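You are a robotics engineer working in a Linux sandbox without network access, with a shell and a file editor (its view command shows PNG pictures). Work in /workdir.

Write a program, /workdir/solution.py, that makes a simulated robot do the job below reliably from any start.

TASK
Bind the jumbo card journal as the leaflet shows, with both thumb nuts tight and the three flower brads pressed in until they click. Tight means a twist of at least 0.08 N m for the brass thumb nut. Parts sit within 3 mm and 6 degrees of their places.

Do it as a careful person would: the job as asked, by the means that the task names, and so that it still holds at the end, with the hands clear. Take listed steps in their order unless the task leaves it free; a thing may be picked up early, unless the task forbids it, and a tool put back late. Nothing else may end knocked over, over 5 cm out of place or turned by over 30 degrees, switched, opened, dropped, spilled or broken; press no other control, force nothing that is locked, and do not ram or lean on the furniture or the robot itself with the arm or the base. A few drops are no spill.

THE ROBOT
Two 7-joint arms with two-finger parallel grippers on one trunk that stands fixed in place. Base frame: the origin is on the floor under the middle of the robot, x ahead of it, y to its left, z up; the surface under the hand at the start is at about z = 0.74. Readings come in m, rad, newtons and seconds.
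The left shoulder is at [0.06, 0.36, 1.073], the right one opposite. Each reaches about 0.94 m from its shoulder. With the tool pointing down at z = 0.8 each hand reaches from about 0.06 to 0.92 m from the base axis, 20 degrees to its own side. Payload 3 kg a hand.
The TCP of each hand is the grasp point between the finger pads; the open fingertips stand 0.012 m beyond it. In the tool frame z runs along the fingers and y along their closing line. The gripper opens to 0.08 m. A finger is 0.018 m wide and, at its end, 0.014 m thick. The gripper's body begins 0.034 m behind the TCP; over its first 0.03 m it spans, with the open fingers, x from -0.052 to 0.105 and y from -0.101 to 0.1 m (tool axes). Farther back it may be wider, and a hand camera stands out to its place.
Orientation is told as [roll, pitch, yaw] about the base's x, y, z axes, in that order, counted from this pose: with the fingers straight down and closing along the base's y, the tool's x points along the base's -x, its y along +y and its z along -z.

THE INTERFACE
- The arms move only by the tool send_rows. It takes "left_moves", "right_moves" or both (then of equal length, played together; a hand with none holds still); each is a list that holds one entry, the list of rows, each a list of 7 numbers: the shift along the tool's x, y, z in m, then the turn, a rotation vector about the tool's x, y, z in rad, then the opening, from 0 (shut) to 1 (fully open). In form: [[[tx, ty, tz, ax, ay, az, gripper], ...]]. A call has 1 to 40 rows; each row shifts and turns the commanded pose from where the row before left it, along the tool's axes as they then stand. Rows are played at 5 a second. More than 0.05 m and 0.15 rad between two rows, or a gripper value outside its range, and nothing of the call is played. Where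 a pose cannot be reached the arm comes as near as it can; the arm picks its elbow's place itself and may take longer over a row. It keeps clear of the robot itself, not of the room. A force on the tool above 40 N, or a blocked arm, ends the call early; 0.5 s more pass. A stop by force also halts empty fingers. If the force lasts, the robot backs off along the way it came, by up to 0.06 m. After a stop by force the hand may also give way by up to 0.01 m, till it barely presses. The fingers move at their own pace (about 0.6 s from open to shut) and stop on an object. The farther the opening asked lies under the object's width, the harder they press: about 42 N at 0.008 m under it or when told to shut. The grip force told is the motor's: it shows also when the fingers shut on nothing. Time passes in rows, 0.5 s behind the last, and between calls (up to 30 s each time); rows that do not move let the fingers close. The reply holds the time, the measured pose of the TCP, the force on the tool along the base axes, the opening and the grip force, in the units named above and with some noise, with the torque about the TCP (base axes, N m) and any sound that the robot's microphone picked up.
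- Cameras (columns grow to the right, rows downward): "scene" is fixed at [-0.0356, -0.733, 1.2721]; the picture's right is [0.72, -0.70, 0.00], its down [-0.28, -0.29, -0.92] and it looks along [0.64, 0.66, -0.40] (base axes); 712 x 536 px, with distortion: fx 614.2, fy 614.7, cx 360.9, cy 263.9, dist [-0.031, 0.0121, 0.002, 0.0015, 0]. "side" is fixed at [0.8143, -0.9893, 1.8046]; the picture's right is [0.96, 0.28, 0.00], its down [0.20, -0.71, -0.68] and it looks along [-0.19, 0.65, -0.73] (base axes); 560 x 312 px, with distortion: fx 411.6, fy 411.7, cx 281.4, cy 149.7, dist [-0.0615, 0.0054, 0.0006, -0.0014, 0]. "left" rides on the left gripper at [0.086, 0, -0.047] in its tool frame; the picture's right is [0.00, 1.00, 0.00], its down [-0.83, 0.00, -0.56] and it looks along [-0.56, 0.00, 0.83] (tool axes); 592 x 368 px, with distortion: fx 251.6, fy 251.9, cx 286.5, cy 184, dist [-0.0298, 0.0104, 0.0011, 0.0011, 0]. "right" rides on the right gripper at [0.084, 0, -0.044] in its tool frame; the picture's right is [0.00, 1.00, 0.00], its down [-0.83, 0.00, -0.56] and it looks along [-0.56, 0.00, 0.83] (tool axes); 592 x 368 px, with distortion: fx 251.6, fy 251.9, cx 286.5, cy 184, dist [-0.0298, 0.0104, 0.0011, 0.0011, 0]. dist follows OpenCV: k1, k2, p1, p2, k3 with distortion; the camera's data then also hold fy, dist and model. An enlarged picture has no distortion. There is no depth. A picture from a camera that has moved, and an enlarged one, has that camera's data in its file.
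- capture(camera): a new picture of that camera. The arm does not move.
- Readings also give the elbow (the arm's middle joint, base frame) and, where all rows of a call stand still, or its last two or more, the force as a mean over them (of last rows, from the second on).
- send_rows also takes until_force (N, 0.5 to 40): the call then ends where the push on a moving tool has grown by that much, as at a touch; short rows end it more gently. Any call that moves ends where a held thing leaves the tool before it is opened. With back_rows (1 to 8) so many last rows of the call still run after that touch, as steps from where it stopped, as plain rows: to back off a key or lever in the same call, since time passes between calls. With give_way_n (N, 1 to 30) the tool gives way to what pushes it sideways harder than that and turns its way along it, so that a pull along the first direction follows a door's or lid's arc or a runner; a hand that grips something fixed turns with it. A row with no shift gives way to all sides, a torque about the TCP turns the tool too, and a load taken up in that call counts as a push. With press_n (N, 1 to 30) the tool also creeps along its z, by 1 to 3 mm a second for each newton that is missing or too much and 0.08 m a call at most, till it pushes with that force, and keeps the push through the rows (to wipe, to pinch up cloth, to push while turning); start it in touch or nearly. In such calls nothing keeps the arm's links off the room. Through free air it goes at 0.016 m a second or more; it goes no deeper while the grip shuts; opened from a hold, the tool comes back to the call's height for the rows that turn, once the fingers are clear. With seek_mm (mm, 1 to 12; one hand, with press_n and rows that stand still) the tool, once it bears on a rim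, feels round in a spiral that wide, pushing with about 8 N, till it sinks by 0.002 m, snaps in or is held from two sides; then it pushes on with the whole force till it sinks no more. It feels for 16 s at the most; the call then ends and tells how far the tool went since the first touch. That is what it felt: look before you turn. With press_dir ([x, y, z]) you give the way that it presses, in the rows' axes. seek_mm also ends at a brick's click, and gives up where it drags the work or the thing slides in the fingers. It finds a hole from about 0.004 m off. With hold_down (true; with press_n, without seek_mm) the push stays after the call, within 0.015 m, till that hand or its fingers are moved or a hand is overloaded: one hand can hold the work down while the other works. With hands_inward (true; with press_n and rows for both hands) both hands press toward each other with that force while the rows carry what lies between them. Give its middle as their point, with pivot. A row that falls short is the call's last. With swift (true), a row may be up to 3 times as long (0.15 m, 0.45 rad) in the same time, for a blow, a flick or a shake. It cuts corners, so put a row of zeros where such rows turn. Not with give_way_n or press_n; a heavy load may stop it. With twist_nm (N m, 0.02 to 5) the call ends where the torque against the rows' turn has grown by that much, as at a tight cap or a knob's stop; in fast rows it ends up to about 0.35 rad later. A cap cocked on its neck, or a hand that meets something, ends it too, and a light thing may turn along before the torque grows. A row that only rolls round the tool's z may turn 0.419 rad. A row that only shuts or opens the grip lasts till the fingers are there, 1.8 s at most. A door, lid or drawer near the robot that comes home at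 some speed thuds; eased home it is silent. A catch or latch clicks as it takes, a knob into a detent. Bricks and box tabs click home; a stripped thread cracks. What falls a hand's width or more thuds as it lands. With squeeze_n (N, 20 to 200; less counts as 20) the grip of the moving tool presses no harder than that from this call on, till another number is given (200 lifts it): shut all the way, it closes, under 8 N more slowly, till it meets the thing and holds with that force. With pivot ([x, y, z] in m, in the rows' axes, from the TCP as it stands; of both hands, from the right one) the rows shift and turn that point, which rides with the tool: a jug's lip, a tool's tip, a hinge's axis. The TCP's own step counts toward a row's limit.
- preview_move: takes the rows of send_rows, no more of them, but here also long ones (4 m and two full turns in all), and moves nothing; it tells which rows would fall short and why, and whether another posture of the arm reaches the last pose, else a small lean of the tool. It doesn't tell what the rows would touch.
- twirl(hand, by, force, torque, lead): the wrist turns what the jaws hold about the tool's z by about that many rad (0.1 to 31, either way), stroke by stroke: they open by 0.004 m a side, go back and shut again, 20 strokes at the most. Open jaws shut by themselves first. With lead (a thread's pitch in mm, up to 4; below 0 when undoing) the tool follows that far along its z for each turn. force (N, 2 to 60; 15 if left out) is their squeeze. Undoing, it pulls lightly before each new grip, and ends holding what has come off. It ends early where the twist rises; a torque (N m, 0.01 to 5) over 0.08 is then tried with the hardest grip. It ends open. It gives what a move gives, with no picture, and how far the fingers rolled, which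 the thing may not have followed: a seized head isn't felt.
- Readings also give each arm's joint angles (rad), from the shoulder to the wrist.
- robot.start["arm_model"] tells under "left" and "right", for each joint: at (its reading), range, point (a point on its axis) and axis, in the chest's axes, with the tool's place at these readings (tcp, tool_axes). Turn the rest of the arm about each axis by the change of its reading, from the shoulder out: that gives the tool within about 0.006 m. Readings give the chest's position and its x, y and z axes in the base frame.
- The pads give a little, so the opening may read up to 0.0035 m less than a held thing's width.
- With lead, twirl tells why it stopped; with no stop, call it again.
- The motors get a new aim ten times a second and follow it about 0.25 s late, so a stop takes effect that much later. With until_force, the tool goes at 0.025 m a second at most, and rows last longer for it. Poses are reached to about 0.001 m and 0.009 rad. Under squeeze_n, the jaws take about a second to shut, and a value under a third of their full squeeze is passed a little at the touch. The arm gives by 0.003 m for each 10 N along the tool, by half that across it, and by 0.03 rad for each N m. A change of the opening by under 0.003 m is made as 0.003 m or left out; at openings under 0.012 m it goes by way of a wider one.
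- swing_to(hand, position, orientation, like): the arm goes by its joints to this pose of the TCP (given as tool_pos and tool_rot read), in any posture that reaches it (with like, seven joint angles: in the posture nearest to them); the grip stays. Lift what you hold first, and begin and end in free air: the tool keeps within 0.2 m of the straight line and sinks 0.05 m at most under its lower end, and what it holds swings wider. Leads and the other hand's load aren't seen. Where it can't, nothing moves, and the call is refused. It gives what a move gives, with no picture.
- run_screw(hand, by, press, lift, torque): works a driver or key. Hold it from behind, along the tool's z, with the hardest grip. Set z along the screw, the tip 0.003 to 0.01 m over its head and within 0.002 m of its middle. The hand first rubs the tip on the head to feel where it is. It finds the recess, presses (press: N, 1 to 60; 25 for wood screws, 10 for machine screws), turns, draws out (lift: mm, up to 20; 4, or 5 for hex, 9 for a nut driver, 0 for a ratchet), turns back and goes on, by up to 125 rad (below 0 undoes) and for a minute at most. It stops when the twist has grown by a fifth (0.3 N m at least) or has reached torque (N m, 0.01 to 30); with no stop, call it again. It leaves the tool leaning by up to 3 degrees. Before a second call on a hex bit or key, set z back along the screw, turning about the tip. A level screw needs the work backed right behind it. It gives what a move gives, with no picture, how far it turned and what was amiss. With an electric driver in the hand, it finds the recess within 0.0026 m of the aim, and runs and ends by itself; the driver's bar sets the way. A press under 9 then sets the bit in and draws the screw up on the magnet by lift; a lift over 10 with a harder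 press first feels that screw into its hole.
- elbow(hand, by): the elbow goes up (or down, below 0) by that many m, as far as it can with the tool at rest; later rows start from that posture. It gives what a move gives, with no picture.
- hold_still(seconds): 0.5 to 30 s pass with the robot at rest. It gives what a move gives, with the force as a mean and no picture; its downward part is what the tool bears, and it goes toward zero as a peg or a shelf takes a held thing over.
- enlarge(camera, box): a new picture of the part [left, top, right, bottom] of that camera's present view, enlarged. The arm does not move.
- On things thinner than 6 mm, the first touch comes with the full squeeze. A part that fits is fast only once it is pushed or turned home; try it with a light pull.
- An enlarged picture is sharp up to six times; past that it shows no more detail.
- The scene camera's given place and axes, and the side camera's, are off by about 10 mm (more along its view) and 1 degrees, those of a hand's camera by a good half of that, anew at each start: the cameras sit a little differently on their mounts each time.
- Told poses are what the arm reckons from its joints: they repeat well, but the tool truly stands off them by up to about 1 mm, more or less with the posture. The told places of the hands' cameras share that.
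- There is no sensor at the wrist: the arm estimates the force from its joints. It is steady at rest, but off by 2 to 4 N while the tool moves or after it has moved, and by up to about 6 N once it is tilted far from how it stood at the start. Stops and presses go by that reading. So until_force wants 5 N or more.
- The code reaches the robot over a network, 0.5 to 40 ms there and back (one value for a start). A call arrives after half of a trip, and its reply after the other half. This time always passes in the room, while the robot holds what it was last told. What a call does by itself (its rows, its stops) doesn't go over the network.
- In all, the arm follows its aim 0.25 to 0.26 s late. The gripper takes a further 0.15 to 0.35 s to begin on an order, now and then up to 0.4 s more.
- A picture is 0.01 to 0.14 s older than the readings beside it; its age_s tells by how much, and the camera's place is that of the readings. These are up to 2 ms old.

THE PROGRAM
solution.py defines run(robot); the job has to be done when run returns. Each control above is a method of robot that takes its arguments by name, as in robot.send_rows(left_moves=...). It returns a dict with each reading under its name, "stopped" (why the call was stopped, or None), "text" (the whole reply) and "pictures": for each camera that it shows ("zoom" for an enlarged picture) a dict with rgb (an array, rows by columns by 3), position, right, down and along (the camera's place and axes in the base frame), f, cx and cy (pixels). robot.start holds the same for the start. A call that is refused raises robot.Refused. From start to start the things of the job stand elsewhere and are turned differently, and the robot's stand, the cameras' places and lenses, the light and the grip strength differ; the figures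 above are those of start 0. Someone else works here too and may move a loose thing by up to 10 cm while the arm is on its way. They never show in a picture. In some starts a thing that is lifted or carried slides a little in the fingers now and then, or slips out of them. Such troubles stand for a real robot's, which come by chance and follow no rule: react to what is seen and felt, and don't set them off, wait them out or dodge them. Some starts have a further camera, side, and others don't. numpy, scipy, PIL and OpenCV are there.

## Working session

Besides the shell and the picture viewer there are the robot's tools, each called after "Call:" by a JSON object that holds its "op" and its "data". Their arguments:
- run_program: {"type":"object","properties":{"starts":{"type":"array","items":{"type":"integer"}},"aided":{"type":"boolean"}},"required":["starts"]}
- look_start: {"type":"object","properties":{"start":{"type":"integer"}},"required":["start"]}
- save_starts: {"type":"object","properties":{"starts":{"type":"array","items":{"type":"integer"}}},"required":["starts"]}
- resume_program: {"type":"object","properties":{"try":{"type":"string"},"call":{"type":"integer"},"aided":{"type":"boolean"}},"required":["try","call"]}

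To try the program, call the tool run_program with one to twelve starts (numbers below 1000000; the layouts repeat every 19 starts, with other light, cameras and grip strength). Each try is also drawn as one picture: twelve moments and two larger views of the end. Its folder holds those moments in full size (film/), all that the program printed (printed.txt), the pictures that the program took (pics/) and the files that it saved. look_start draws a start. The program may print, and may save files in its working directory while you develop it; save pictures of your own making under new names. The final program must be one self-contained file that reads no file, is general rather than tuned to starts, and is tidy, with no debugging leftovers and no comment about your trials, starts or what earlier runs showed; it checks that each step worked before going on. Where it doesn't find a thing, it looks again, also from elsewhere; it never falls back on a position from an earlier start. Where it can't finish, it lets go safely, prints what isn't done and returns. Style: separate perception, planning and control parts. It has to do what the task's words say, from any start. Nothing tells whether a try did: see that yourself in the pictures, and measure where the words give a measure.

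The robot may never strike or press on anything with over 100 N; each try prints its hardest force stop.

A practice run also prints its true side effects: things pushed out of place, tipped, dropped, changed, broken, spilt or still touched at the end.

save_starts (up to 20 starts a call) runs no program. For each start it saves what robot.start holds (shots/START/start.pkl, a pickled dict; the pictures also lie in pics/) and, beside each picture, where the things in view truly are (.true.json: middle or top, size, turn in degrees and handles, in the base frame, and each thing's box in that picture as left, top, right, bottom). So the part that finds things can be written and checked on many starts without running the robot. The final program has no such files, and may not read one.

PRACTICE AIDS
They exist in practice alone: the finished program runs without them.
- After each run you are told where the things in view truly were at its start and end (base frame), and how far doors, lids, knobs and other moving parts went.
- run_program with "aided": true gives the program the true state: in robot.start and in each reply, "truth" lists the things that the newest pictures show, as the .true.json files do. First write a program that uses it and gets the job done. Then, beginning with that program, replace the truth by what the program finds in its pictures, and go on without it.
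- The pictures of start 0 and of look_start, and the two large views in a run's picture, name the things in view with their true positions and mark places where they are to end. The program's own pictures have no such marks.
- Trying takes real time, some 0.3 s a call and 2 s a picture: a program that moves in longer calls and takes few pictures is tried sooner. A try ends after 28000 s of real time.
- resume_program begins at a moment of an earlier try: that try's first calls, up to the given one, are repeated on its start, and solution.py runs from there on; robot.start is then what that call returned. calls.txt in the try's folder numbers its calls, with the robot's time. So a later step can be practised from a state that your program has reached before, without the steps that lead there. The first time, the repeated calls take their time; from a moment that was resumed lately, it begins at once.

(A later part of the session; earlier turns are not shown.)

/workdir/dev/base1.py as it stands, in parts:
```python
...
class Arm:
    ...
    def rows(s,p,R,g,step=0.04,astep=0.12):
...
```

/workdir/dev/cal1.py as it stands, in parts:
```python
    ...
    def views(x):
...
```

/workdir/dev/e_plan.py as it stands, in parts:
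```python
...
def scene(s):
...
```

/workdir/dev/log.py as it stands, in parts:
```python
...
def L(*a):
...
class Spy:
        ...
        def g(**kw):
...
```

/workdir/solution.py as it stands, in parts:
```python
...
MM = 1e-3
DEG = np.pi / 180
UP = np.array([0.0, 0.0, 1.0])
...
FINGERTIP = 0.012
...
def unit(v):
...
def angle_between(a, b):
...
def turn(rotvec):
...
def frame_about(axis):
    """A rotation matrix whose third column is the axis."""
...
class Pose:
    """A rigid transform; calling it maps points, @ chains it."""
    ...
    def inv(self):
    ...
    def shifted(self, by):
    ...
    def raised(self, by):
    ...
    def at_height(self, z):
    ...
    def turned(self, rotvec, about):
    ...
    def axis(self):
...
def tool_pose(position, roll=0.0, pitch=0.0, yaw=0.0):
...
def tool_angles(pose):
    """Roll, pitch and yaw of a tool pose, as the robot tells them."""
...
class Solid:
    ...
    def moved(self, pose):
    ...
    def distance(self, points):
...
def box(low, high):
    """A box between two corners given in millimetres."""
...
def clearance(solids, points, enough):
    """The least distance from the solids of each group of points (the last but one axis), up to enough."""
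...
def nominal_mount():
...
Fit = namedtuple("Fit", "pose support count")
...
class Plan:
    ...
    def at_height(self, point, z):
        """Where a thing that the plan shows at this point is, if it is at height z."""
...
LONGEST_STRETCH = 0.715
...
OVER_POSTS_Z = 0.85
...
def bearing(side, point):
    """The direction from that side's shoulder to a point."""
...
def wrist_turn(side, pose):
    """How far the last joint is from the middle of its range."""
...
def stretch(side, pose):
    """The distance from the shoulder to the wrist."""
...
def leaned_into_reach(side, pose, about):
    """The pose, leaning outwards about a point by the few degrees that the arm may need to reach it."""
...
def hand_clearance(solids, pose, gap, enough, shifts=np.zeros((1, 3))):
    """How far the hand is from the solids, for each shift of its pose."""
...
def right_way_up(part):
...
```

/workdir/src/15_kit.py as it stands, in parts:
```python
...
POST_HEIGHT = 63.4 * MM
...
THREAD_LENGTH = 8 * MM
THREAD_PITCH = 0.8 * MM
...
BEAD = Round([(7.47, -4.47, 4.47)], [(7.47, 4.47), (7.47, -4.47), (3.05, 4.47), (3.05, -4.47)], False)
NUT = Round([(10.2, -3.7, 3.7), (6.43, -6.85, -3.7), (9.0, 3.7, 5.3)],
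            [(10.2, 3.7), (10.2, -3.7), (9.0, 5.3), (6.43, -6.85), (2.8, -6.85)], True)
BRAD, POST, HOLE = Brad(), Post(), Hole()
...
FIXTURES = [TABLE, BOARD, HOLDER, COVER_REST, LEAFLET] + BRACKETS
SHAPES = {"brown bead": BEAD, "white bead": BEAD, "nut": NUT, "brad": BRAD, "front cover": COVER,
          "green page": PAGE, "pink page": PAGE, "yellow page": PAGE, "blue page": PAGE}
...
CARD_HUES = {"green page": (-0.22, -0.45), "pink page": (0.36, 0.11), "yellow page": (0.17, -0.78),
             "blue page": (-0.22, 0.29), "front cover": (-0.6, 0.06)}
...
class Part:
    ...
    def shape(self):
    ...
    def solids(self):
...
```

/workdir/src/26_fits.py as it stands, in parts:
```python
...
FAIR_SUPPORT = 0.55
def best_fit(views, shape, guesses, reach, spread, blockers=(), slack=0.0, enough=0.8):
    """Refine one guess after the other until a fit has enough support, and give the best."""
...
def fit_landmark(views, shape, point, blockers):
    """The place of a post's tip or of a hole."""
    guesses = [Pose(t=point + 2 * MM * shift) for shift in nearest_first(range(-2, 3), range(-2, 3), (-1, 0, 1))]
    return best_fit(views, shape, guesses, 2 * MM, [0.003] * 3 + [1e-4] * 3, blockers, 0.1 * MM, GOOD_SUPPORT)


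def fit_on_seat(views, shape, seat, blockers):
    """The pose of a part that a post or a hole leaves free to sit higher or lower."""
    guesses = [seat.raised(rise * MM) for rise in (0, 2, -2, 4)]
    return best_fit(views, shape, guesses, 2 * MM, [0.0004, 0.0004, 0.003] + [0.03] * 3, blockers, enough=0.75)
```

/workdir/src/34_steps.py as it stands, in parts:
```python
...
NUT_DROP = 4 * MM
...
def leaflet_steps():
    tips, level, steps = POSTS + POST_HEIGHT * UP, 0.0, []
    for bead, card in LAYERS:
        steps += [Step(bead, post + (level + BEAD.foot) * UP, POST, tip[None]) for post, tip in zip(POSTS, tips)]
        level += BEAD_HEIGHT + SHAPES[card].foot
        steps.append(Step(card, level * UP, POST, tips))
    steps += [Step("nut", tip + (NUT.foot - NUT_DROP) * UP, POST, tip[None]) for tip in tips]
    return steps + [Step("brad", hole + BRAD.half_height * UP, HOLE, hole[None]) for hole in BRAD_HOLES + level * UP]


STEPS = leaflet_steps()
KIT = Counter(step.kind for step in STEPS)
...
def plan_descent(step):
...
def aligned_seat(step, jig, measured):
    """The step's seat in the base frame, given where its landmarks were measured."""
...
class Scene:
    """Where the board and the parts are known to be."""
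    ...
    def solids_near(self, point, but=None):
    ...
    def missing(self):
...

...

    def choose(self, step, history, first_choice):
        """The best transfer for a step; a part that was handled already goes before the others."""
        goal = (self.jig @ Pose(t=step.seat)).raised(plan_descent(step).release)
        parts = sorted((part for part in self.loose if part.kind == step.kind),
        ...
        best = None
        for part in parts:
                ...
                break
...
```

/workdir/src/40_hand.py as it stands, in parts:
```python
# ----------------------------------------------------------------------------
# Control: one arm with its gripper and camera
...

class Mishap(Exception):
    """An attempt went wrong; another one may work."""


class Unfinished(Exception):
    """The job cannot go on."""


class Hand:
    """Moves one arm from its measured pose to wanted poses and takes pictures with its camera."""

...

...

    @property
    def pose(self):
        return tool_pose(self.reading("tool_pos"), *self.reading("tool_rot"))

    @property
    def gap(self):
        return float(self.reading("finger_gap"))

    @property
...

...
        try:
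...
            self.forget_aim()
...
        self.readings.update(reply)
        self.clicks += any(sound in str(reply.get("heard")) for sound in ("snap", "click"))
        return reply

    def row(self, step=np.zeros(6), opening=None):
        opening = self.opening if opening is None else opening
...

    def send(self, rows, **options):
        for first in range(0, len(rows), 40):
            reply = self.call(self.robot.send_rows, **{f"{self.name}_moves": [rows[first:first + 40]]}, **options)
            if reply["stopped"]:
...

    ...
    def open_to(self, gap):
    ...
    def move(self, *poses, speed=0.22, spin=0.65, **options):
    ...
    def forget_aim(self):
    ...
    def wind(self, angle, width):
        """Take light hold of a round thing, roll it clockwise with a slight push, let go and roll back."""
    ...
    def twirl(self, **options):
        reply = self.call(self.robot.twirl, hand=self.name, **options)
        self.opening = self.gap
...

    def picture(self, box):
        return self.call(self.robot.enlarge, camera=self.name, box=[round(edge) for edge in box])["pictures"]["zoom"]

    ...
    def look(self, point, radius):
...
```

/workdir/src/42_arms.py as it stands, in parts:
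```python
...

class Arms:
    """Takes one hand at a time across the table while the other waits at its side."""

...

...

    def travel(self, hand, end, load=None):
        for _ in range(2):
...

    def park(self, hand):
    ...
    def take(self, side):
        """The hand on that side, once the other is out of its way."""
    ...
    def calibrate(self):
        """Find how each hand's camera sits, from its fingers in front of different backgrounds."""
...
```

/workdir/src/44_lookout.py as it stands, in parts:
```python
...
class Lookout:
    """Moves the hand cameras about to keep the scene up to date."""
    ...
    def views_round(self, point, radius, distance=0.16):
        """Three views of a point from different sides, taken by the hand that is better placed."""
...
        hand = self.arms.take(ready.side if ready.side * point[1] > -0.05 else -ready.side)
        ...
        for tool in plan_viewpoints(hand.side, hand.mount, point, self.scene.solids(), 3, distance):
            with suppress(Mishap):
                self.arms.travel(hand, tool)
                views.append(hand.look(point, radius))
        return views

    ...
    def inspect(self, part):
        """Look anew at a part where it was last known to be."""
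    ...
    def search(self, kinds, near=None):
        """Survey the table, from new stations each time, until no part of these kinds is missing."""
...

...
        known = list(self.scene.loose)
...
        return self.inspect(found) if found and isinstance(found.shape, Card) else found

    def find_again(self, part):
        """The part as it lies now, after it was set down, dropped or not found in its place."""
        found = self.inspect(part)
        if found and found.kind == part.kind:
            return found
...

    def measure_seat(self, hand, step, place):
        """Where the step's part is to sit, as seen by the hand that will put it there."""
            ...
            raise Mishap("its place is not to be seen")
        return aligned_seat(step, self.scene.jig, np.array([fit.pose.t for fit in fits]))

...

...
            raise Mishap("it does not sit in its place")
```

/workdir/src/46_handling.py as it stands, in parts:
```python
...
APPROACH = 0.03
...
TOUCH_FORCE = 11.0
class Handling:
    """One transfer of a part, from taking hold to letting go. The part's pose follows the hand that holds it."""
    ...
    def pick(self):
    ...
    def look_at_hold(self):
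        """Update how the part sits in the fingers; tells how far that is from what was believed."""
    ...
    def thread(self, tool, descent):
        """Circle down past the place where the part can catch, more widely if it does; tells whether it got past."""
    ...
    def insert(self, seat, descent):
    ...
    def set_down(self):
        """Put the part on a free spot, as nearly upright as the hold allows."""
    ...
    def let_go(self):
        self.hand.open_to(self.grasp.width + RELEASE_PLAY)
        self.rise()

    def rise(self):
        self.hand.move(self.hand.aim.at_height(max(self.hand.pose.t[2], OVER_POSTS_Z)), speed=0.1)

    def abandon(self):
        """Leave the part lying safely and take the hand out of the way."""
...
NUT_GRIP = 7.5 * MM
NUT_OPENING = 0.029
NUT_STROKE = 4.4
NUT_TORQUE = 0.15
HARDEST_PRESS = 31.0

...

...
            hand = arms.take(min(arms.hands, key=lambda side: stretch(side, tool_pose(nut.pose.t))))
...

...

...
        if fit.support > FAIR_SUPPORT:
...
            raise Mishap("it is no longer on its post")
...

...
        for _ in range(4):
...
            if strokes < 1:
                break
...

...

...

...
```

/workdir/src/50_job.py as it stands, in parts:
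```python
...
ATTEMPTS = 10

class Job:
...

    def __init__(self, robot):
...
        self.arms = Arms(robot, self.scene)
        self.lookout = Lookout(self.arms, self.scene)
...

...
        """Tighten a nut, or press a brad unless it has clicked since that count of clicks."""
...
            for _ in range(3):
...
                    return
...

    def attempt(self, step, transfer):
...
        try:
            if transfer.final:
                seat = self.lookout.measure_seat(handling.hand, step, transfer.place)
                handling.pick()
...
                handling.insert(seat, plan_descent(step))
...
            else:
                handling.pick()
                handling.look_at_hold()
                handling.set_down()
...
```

```bash
cd /workdir && export OMP_NUM_THREADS=1 && cat > dev/ed.py <<'E'
def sub(p,a,b):
    p='/workdir/src/'+p; s=open(p).read(); assert s.count(a)==1,(p,a,s.count(a)); open(p,'w').write(s.replace(a,b))
def between(p,a,b,new):
    """replace from the start of marker a up to (not including) marker b; b=None -> end of file"""
    p='/workdir/src/'+p; s=open(p).read(); assert s.count(a)==1,(p,a,s.count(a)); i=s.index(a); j=s.index(b,i+1) if b else len(s); open(p,'w').write(s[:i]+new+s[j:])
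E
PYTHONPATH=dev python3 - <<'E'
from ed import *
sub('15_kit.py','THREAD_LENGTH = 8','BEAD_HEIGHT = 9 * MM\nTHREAD_LENGTH = 8')
sub('34_steps.py','level += 2 * BEAD.foot +','level += BEAD_HEIGHT +')
sub('34_steps.py','''    def choose(''','''    def fallen(self, part):
        """The part's pose after a straight fall onto what is known to be under it."""
        drops = np.arange(0, 0.4, 2 * MM)
        points = part.pose(part.shape.points) - drops[:, None, None] * UP
        return part.pose.raised(-drops[np.argmax(clearance(self.solids(part), points, 2 * MM) < MM)])

    def choose(''')
sub('26_fits.py','def fit_on_seat(view,','def fit_on_seat(views,')
sub('26_fits.py','best_fit([view], shape, guesses, 2 * MM','best_fit(views, shape, guesses, 2 * MM')
sub('44_lookout.py','''            self.arms.travel(hand, tool)
            views.append(hand.look(point, radius))
''','''            with suppress(Mishap):
                self.arms.travel(hand, tool)
                views.append(hand.look(point, radius))
''')
sub('44_lookout.py','''        return aligned_seat(step, self.scene.jig, np.array([fit.pose.t for fit in fits]))
''','''        return aligned_seat(step, self.scene.jig, np.array([fit.pose.t for fit in fits]))

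    def check_seat(self, hand, part):
        """Make sure that a part sits where it was put: by a look from that hand or, in doubt, from all round."""
        def sits(views):
            fit = fit_on_seat(views, part.shape, part.pose, self.scene.solids_near(part.pose.t, part))
            return (fit.support > FAIR_SUPPORT and np.linalg.norm(fit.pose.t - part.pose.t) < 3 * MM
                    and angle_between(fit.pose.axis, UP) < (12 if part.shape is BRAD else 6) * DEG)

        radius = 0.08 if isinstance(part.shape, Card) else 0.02
        if not sits([hand.look(part.pose.t, radius)]) and not sits(self.views_round(part.pose.t, radius)):
            raise Mishap("it does not sit in its place")
''')
between('46_handling.py','''    def check_seat(''','# -------','\n')
sub('46_handling.py','''        self.rise()


# ---''','''        self.rise()
        if self.part not in self.scene.loose:
            self.part.pose = self.scene.fallen(self.part)


# ---''')
between('46_handling.py','def tighten_nut(',None,'''class NutTurning:
    """Winds a nut that rests on its post down the thread, and twists it tight."""

    def __init__(self, arms, hand, nut):
        if stretch(hand.side, tool_pose(nut.pose.t)) > LONGEST_STRETCH - 5 * MM:
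            hand = arms.take(min(arms.hands, key=lambda side: stretch(side, tool_pose(nut.pose.t))))
        self.arms, self.hand, self.nut = arms, hand, nut
        self.end = nut.pose.raised(NUT_DROP - THREAD_LENGTH)

    def grip(self, roll):
        side, middle = self.hand.side, self.nut.pose.t
        yaw = bearing(side, middle) - side * np.pi / 4 + roll
        return leaned_into_reach(side, tool_pose(middle + NUT_GRIP * UP, yaw=yaw), middle)

    def way_left(self):
        """How far the nut is seen to be from the end of the thread."""
        fit = fit_on_seat([self.hand.look(self.nut.pose.t, 0.02)], NUT, self.nut.pose, ())
        if fit.support > FAIR_SUPPORT:
            self.nut.pose = self.end.at_height(fit.pose.t[2])
        elif fit.support < 0.3:
            raise Mishap("it is no longer on its post")
        return self.nut.pose.t[2] - self.end.t[2]

    def wind_down(self):
        for _ in range(4):
            strokes = min(round(self.way_left() / THREAD_PITCH * 2 * np.pi / NUT_STROKE), 5)
            if strokes < 1:
                break
            self.hand.move(self.grip(NUT_STROKE / 2).raised(-0.2 * MM * strokes), until_force=TOUCH_FORCE)
            for _ in range(strokes):
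                self.hand.wind(NUT_STROKE, 2 * NUT.radius)

    def twist(self, angle, **options):
        self.hand.move(self.grip(np.sign(angle)))
        reply = self.hand.twirl(by=angle, lead=float(np.sign(angle)) * THREAD_PITCH / MM, **options)
        self.hand.opening = NUT_OPENING
        return reply["stopped"] or ""

    def tighten(self):
        """Tells whether the nut took the torque at the end of the thread; one that binds before is backed off."""
        self.hand.opening = NUT_OPENING
        self.arms.travel(self.hand, self.grip(NUT_STROKE / 2).raised(APPROACH))
        for _ in range(3):
            self.wind_down()
            if "torque asked" in self.twist(3 * np.pi, torque=NUT_TORQUE):
                if self.way_left() < 1.5 * MM:
                    return True
                self.twist(-3 * np.pi)
                self.hand.open_to(NUT_OPENING)
        return False


def press_brad(arms, hand, brad):
    """Press a brad that stands in its hole with the shut fingertips, harder and harder, until it clicks."""
    top = brad.pose.t + (BRAD.half_height + FINGERTIP) * UP
    tool = leaned_into_reach(hand.side, tool_pose(top, yaw=tool_angles(hand.pose)[2]), brad.pose.t)
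    hand.opening = 0.0
    arms.travel(hand, tool.raised(0.012))
    idle, clicks = hand.push, arms.clicks
    for depth in np.arange(4, 30, 2.5) * MM:
        hand.move(tool.raised(-depth), speed=0.015, until_force=HARDEST_PRESS)
        if arms.clicks > clicks or hand.push - idle > HARDEST_PRESS - 3:
            break
    hand.move(tool.at_height(OVER_POSTS_Z), speed=0.06)


''')
sub('42_arms.py','''    def travel(''','''    @property
    def clicks(self):
        return sum(hand.clicks for hand in self.hands.values())

    def nearest(self, point):
        return min(self.hands.values(), key=lambda hand: np.linalg.norm(hand.pose.t - point))

    def travel(''')
sub('44_lookout.py','ready = min(self.arms.hands.values(), key=lambda hand: np.linalg.norm(hand.pose.t - point))','ready = self.arms.nearest(point)')
between('50_job.py','class Job:',None,'''class Job:
    """Works through the leaflet's steps, going on only when a step is seen or felt to be done."""

    def __init__(self, robot):
        self.scene = Scene()
        self.arms = Arms(robot, self.scene)
        self.lookout = Lookout(self.arms, self.scene)
        self.to_do = list(STEPS)

    def fasten(self, part, clicks):
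        """Tighten a nut, or press a brad unless it has clicked since that count of clicks."""
        arms = self.arms
        if part.shape is NUT and not NutTurning(arms, arms.nearest(part.pose.t), part).tighten():
            raise Unfinished("a nut does not come tight")
        if part.shape is BRAD:
            for _ in range(3):
                if arms.clicks == clicks:
                    press_brad(arms, arms.nearest(part.pose.t), part)
                if arms.clicks > clicks:
                    return
                self.lookout.check_seat(arms.nearest(part.pose.t), part)
            raise Unfinished("a brad does not click")

    def attempt(self, step, transfer):
        """Carry out one transfer; after a mishap the part is left lying and the hand is clear of it."""
        handling, part = Handling(self.arms, self.scene, transfer), transfer.part
        try:
            if transfer.final:
                seat = self.lookout.measure_seat(handling.hand, step, transfer.place)
                handling.pick()
                clicks = self.arms.clicks
                handling.insert(seat, plan_descent(step))
                self.scene.fitted.append(part)
                self.lookout.check_seat(handling.hand, part)
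                self.fasten(part, clicks)
            else:
                handling.pick()
                handling.look_at_hold()
                handling.set_down()
        except Mishap:
            self.scene.fitted = [other for other in self.scene.fitted if other is not part]
            handling.abandon()
            raise

    def do_step(self, step):
        history, trouble = [], "it is not found where a hand can take it"
        part = next((part for part in self.scene.loose if part.kind == step.kind and step.kind in CARD_HUES), None)
        for _ in range(ATTEMPTS):
            try:
                part = part and self.lookout.find_again(part)
                transfer = self.scene.choose(step, history, part)
                if transfer is None:
                    part = self.lookout.find_another(step.kind)
                    transfer = self.scene.choose(step, history, part)
                if transfer is None:
                    break
                part = transfer.part
                history.append(transfer)
                self.attempt(step, transfer)
                if transfer.final:
                    return
            except Mishap as mishap:
                trouble = str(mishap)
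        raise Unfinished(f"{step.kind}: {trouble}")

    def bind(self):
        self.arms.calibrate()
        self.lookout.search(list(KIT))
        while self.to_do:
            self.do_step(self.to_do[0])
            self.to_do.pop(0)

    def withdraw(self):
        for hand in self.arms.hands.values():
            with suppress(Mishap):
                self.arms.park(hand)


def run(robot):
    job = Job(robot)
    try:
        job.bind()
        print("The journal is bound: both nuts are tight and the three brads have clicked.")
    except (Unfinished, Mishap) as trouble:
        print(f"Stopped ({trouble}). Not done: {', '.join(step.kind for step in job.to_do)}.")
    job.withdraw()
''')
between('44_lookout.py','    def find_again(','    def measure_seat(','''    def find_another(self, kind, near=None):
        """Search for a part of that kind which the scene does not hold yet."""
        known = list(self.scene.loose)
        self.search([kind], near)
        found = next((part for part in self.scene.loose if part.kind == kind and part not in known), None)
        return self.inspect(found) if found and isinstance(found.shape, Card) else found

    def find_again(self, part):
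        """The part as it lies now, after it was set down, dropped or not found in its place."""
        found = self.inspect(part)
        if found and found.kind == part.kind:
            return found
        return self.find_another(part.kind, part.pose.t) if self.scene.missing()[part.kind] else None

''')
between('40_hand.py','    def note(','    def row(','''    def call(self, control, **arguments):
        try:
            reply = control(**arguments)
        except self.robot.Refused as refusal:
            self.forget_aim()
            raise Mishap(f"the robot refused: {refusal}") from refusal
        self.readings.update(reply)
        self.clicks += any(sound in str(reply.get("heard")) for sound in ("snap", "click"))
        return reply

''')
sub('40_hand.py','self.note(self.robot.send_rows(**{f"{self.name}_moves": [rows[first:first + 40]]}, **options))','self.call(self.robot.send_rows, **{f"{self.name}_moves": [rows[first:first + 40]]}, **options)')
sub('40_hand.py','self.note(self.robot.twirl(hand=self.name, **options))','self.call(self.robot.twirl, hand=self.name, **options)')
sub('40_hand.py','self.robot.enlarge(camera=self.name, box=[int(round(edge)) for edge in box])["pictures"]["zoom"]','self.call(self.robot.enlarge, camera=self.name, box=[round(edge) for edge in box])["pictures"]["zoom"]')
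between('42_arms.py','class Mishap(','class Arms:','')
sub('40_hand.py','class Hand:','''class Mishap(Exception):
    """An attempt went wrong; another one may work."""


class Unfinished(Exception):
    """The job cannot go on."""


class Hand:''')
E
cat > dev/mock.py <<'E'
"""logic-only mock: python3 dev/mock.py LAYOUT SEED P_TROUBLE ; perception is replaced by truth"""
import sys,os,time; sys.path[:0]=['/workdir/dev','/workdir']
import numpy as np, solution as S
from solution import *
import e_plan
lay,seed,ptr=int(sys.argv[1]),int(sys.argv[2]),float(sys.argv[3]); rng=np.random.default_rng(seed)
B,P=e_plan.scene(lay); B=Pose(B.R,B.t); W=[Part(p.kind,Pose(p.pose.R,p.pose.t)) for p in P]
for k,n in (KIT-Counter(p.kind for p in W)).items():
    for i in range(n): W.append(Part(k,Pose(t=(0.4,rng.uniform(-.4,.4),0.74+SHAPES[k].foot))))
for k,n in (Counter(p.kind for p in W)-KIT).items():
    for i in range(n): W.remove([p for p in W if p.kind==k][-1])
FIX=[x.moved(B) for x in FIXTURES]; os.makedirs('/tmp/mock',exist_ok=True); os.chdir('/tmp/mock')
def rest(p):
    a=p.pose.axis; t=angle_between(a,UP)/DEG
    n=UP if t<45 else -UP if t>135 else unit(a*(1,1,0)); v=np.cross(a,n); q=p.pose.turned(unit(v)*angle_between(a,n),p.pose.t)
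    z=0.75 if FIX[1].distance(np.r_[q.t[:2],.745])<0 else .74; p.pose=q.raised(z-q(p.shape.points)[:,2].min())
class R:
    class Refused(Exception): pass
    def __init__(s): s.T={'left':tool_pose((.664,.13,1.05)),'right':tool_pose((.52,-.36,1.07))}; s.g={'left':.08,'right':.08}; s.held={}; s.t=0; s.clicked=set(); s.start=s.rd()
    def rd(s,**k):
        d=dict(time_s=s.t,stopped=None,text='')
        for h,T in s.T.items(): d.update({h+'_tool_pos':T.t,h+'_tool_rot':tool_angles(T),h+'_finger_gap':s.g[h],h+'_contact_force':[0,0,0],h+'_joint angles':[0]*7})
        return {**d,**k}
    def capture(s,camera): return {'pictures':{camera:dict(rgb=np.zeros((368,592,3),np.uint8),f=251,cx=290,cy=184)}}
    def enlarge(s,camera,box): assert all(type(b) is int for b in box) and box[2]<=592 and box[3]<=368 and min(box)>=0,box; s.cam=camera; return {'pictures':{'zoom':dict(rgb=np.zeros((8,8,3),np.uint8),f=251,cx=4,cy=4)}}
    def twirl(s,hand,by,**k): s.t+=14; return s.rd(stopped='the twist at the wrist rose to the torque asked for')
    def send_rows(s,left_moves=None,right_moves=None,**k):
        h='left' if left_moves else 'right'; rows=(left_moves or right_moves)[0]; assert 0<len(rows)<=40; s.t+=.5; ex={}; side=1 if h=='left' else -1
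        for r in rows:
            r=np.array(r); assert np.linalg.norm(r[:3])<=.05 and np.linalg.norm(r[3:6])<=(.419 if not r[:5].any() else .15),r
            T=s.T[h]=s.T[h]@Pose(turn(r[3:6]),r[:3]); s.t+=.2; g=r[6]*.08
            if stretch(side,T)>.719 or abs(wrist_turn(side,T))>2.85: L('!! out of reach',stretch(side,T),wrist_turn(side,T))
            if hand_clearance(FIX,T,round(s.g[h],3),.001)[0]<-.003: L('!! collision',T.t)
            if h in s.held:
                p,H=s.held[h]; p.pose=T@H
                if p.shape is NUT and r[5]>.3: p.pose=p.pose.at_height(max(p.pose.t[2]-r[5]*.000127,.8147)); s.held[h]=p,T.inv()@p.pose
                if g>s.g[h]+.001:
                    del s.held[h]; s.g[h]=g
                    if np.linalg.norm((p.pose.t-B.t)[:2])>.065: rest(p)
                elif np.linalg.norm(r[:3])>.01 and rng.random()<ptr/10:
                    del s.held[h]; s.g[h]=g; p.pose=p.pose.shifted(rng.normal(size=3)*.015); rest(p); return s.rd(stopped='left the tool')
                elif np.linalg.norm(r[:3])>.01 and rng.random()<ptr/10: s.held[h]=p,H.turned((0,rng.normal()*.1,0),H.t).shifted(rng.normal(size=3)*(.002,0,.001))
            else:
                for p in W:
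                    q=T.inv()(p.pose(p.shape.handle.pose.t)); w=2*np.abs((T.inv()@p.pose).R[1])@(p.shape.handle.half*(1,1,0)) if isinstance(p.shape,Card) else 2*p.shape.radius
                    if abs(q[0])<.018 and abs(q[1])<.004 and -.002<q[2]<.017 and g<w<s.g[h]: s.held[h]=p,T.inv()@p.pose; g=w-.001
                    elif p.shape is BRAD and s.g[h]==0 and np.linalg.norm(q)<.008 and p not in s.clicked: s.clicked.add(p); ex['heard']='snap'
                    elif .06<np.linalg.norm(q)<.1 and np.linalg.norm((p.pose.t-B.t)[:2])>.07 and rng.random()<ptr/300: p.pose=p.pose.shifted(np.r_[-.05,rng.normal()*.03,0]); rest(p); L('!! moved',p.kind)
                s.g[h]=g
        return s.rd(**ex)
robot=R()
def truth_fit(shape,pose,tol):
    c=[p for p in W if p.shape is shape and np.linalg.norm(p.pose.t-pose.t)<tol]
    return Fit(right_way_up(c[0]),.9,99) if c else Fit(pose,.2,99)
class FP:
    def __init__(s,g): pass
    def find_board(s): return B
    def find_card(s,k,*a): return Fit([p for p in W if p.kind==k][0].pose,.9,99)
    def find_spots(s,sol): return [(p.pose.t+.002,.9) for p in W if isinstance(p.shape,Round)]
def rec(v,c,b):
    q=[p for p in W if isinstance(p.shape,Round) and np.abs(p.pose.t-c).max()<.011]; return Part(q[0].kind,q[0].pose) if q else None
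def inh(v,sh,held):
    p,H=s=robot.held[robot.cam]; return Fit(Pose(frame_about(-H.axis),H.t) if sh.reversible and H.axis@held.axis<0 else H,.9,99)
S.Plan=FP; S.recognise=rec; S.calibrate_mount=lambda v:Fit(nominal_mount(),1,99); S.fit_lying_card=lambda v,p,b:truth_fit(p.shape,p.pose,.008); S.fit_below=lambda v,p,b:truth_fit(p.shape,p.pose,.003)
S.fit_in_hand=inh; S.fit_landmark=lambda v,s,p,b:Fit(Pose(t=p),.9,99); S.fit_on_seat=lambda v,s,p,b:truth_fit(s,p,.005)
t0=time.time(); S.run(robot); print(lay,'robot s',round(robot.t),'cpu',round(time.time()-t0)); os.system("grep -E -A14 'CRASH' log.txt; grep -E '!!|MISHAP' log.txt | cut -c1-38 | sort | uniq -c | sort -rn | head -8")
E
dev/build.sh dev/log.py dev/spy.py; python3 dev/mock.py 0 0 0; python3 dev/mock.py 1 0 0.2; python3 dev/mock.py 6 1 0.2;  python3 dev/mock.py 15 1 0.2
```

```text
     10   MISHAP it does not sit in its place 
Stopped (brown bead: it does not sit in its place). Not done: brown bead, brown bead, green page, white bead, white bead, pink page, brown bead, brown bead, yellow page, white bead, white bead, blue page, brown bead, brown bead, front cover, nut, nut, brad, brad, brad.
0 robot s 814 cpu 12
     10   MISHAP it does not sit in its place 
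      1 !! moved white bead
      1 !! moved nut
Stopped (brown bead: it does not sit in its place). Not done: brown bead, brown bead, green page, white bead, white bead, pink page, brown bead, brown bead, yellow page, white bead, white bead, blue page, brown bead, brown bead, front cover, nut, nut, brad, brad, brad.
1 robot s 846 cpu 15
     10   MISHAP it does not sit in its place 
Stopped (brown bead: it does not sit in its place). Not done: brown bead, brown bead, green page, white bead, white bead, pink page, brown bead, brown bead, yellow page, white bead, white bead, blue page, brown bead, brown bead, front cover, nut, nut, brad, brad, brad.
6 robot s 844 cpu 16
      9   MISHAP it does not sit in its place 
      1   MISHAP the hand was stopped on its w
      1   MISHAP it slipped out of the fingers
Stopped (brown bead: it does not sit in its place). Not done: brown bead, brown bead, green page, white bead, white bead, pink page, brown bead, brown bead, yellow page, white bead, white bead, blue page, brown bead, brown bead, front cover, nut, nut, brad, brad, brad.
15 robot s 826 cpu 16
```

```bash
cd /workdir && ls -la && wc -l src/* dev/* && cat dev/build.sh
```

```text
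total 136
drwxr-xr-x  8 agent agent  4096 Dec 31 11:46 .
drwxr-xr-x 22 root  root   4096 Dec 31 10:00 ..
drwxr-xr-x  2 agent agent  4096 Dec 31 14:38 dev
drwxr-xr-x  2 agent agent  4096 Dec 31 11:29 pics
drwxr-xr-x 53 agent agent  4096 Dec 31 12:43 runs
drwxr-xr-x 22 agent agent  4096 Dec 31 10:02 shots
-rw-r--r--  1 agent agent 94684 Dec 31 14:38 solution.py
drwxr-xr-x  2 agent agent  4096 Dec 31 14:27 src
drwxr-xr-x  3 agent agent  4096 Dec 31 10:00 start0
      34 src/00_head.py
     205 src/10_geometry.py
     160 src/15_kit.py
     178 src/20_views.py
     168 src/22_survey.py
      92 src/24_parts.py
      57 src/26_fits.py
     134 src/30_paths.py
     161 src/32_grasps.py
     107 src/34_steps.py
     150 src/40_hand.py
      55 src/42_arms.py
     137 src/44_lookout.py
     220 src/46_handling.py
      93 src/50_job.py
      40 dev/base0.py
      48 dev/base1.py
       2 dev/build.sh
      57 dev/cal0.py
      15 dev/cal1.pkl
      51 dev/cal1.py
     233 dev/cal2.pkl
      14 dev/cal2.py
    4036 dev/close0.pkl
    6171 dev/close1.pkl
    4052 dev/close13.pkl
    4073 dev/close15.pkl
    5033 dev/close17.pkl
    4329 dev/close3.pkl
    4038 dev/close4.pkl
    3830 dev/close5.pkl
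    3406 dev/close6.pkl
    4674 dev/close7.pkl
    3184 dev/close8.pkl
    3770 dev/close9.pkl
      78 dev/dimfit.py
      41 dev/dimfit2.py
      21 dev/e_close.py
      10 dev/e_close2.py
      14 dev/e_gap.py
      16 dev/e_plan.py
      17 dev/e_survey.py
       5 dev/ed.py
      21 dev/log.py
      66 dev/mock.py
      17 dev/mont.py
      10 dev/orb.py
      21 dev/ortho.py
       2 dev/pad.pkl
      44 dev/padfit.py
      16 dev/pic.py
    1951 dev/sol.py
      50 dev/spy.py
      28 dev/t_close.py
      34 dev/t_orbit.py
      87 dev/t_phys.py
       7 dev/t_run1.py
      38 dev/t_run2.py
      17 dev/t_run3.py
      17 dev/t_survey.py
   55635 total
#!/bin/bash
cd /workdir; cat src/*.py > dev/sol.py; cat src/*.py "$@" > solution.py; python3 -c "import ast;ast.parse(open('solution.py').read())"
```

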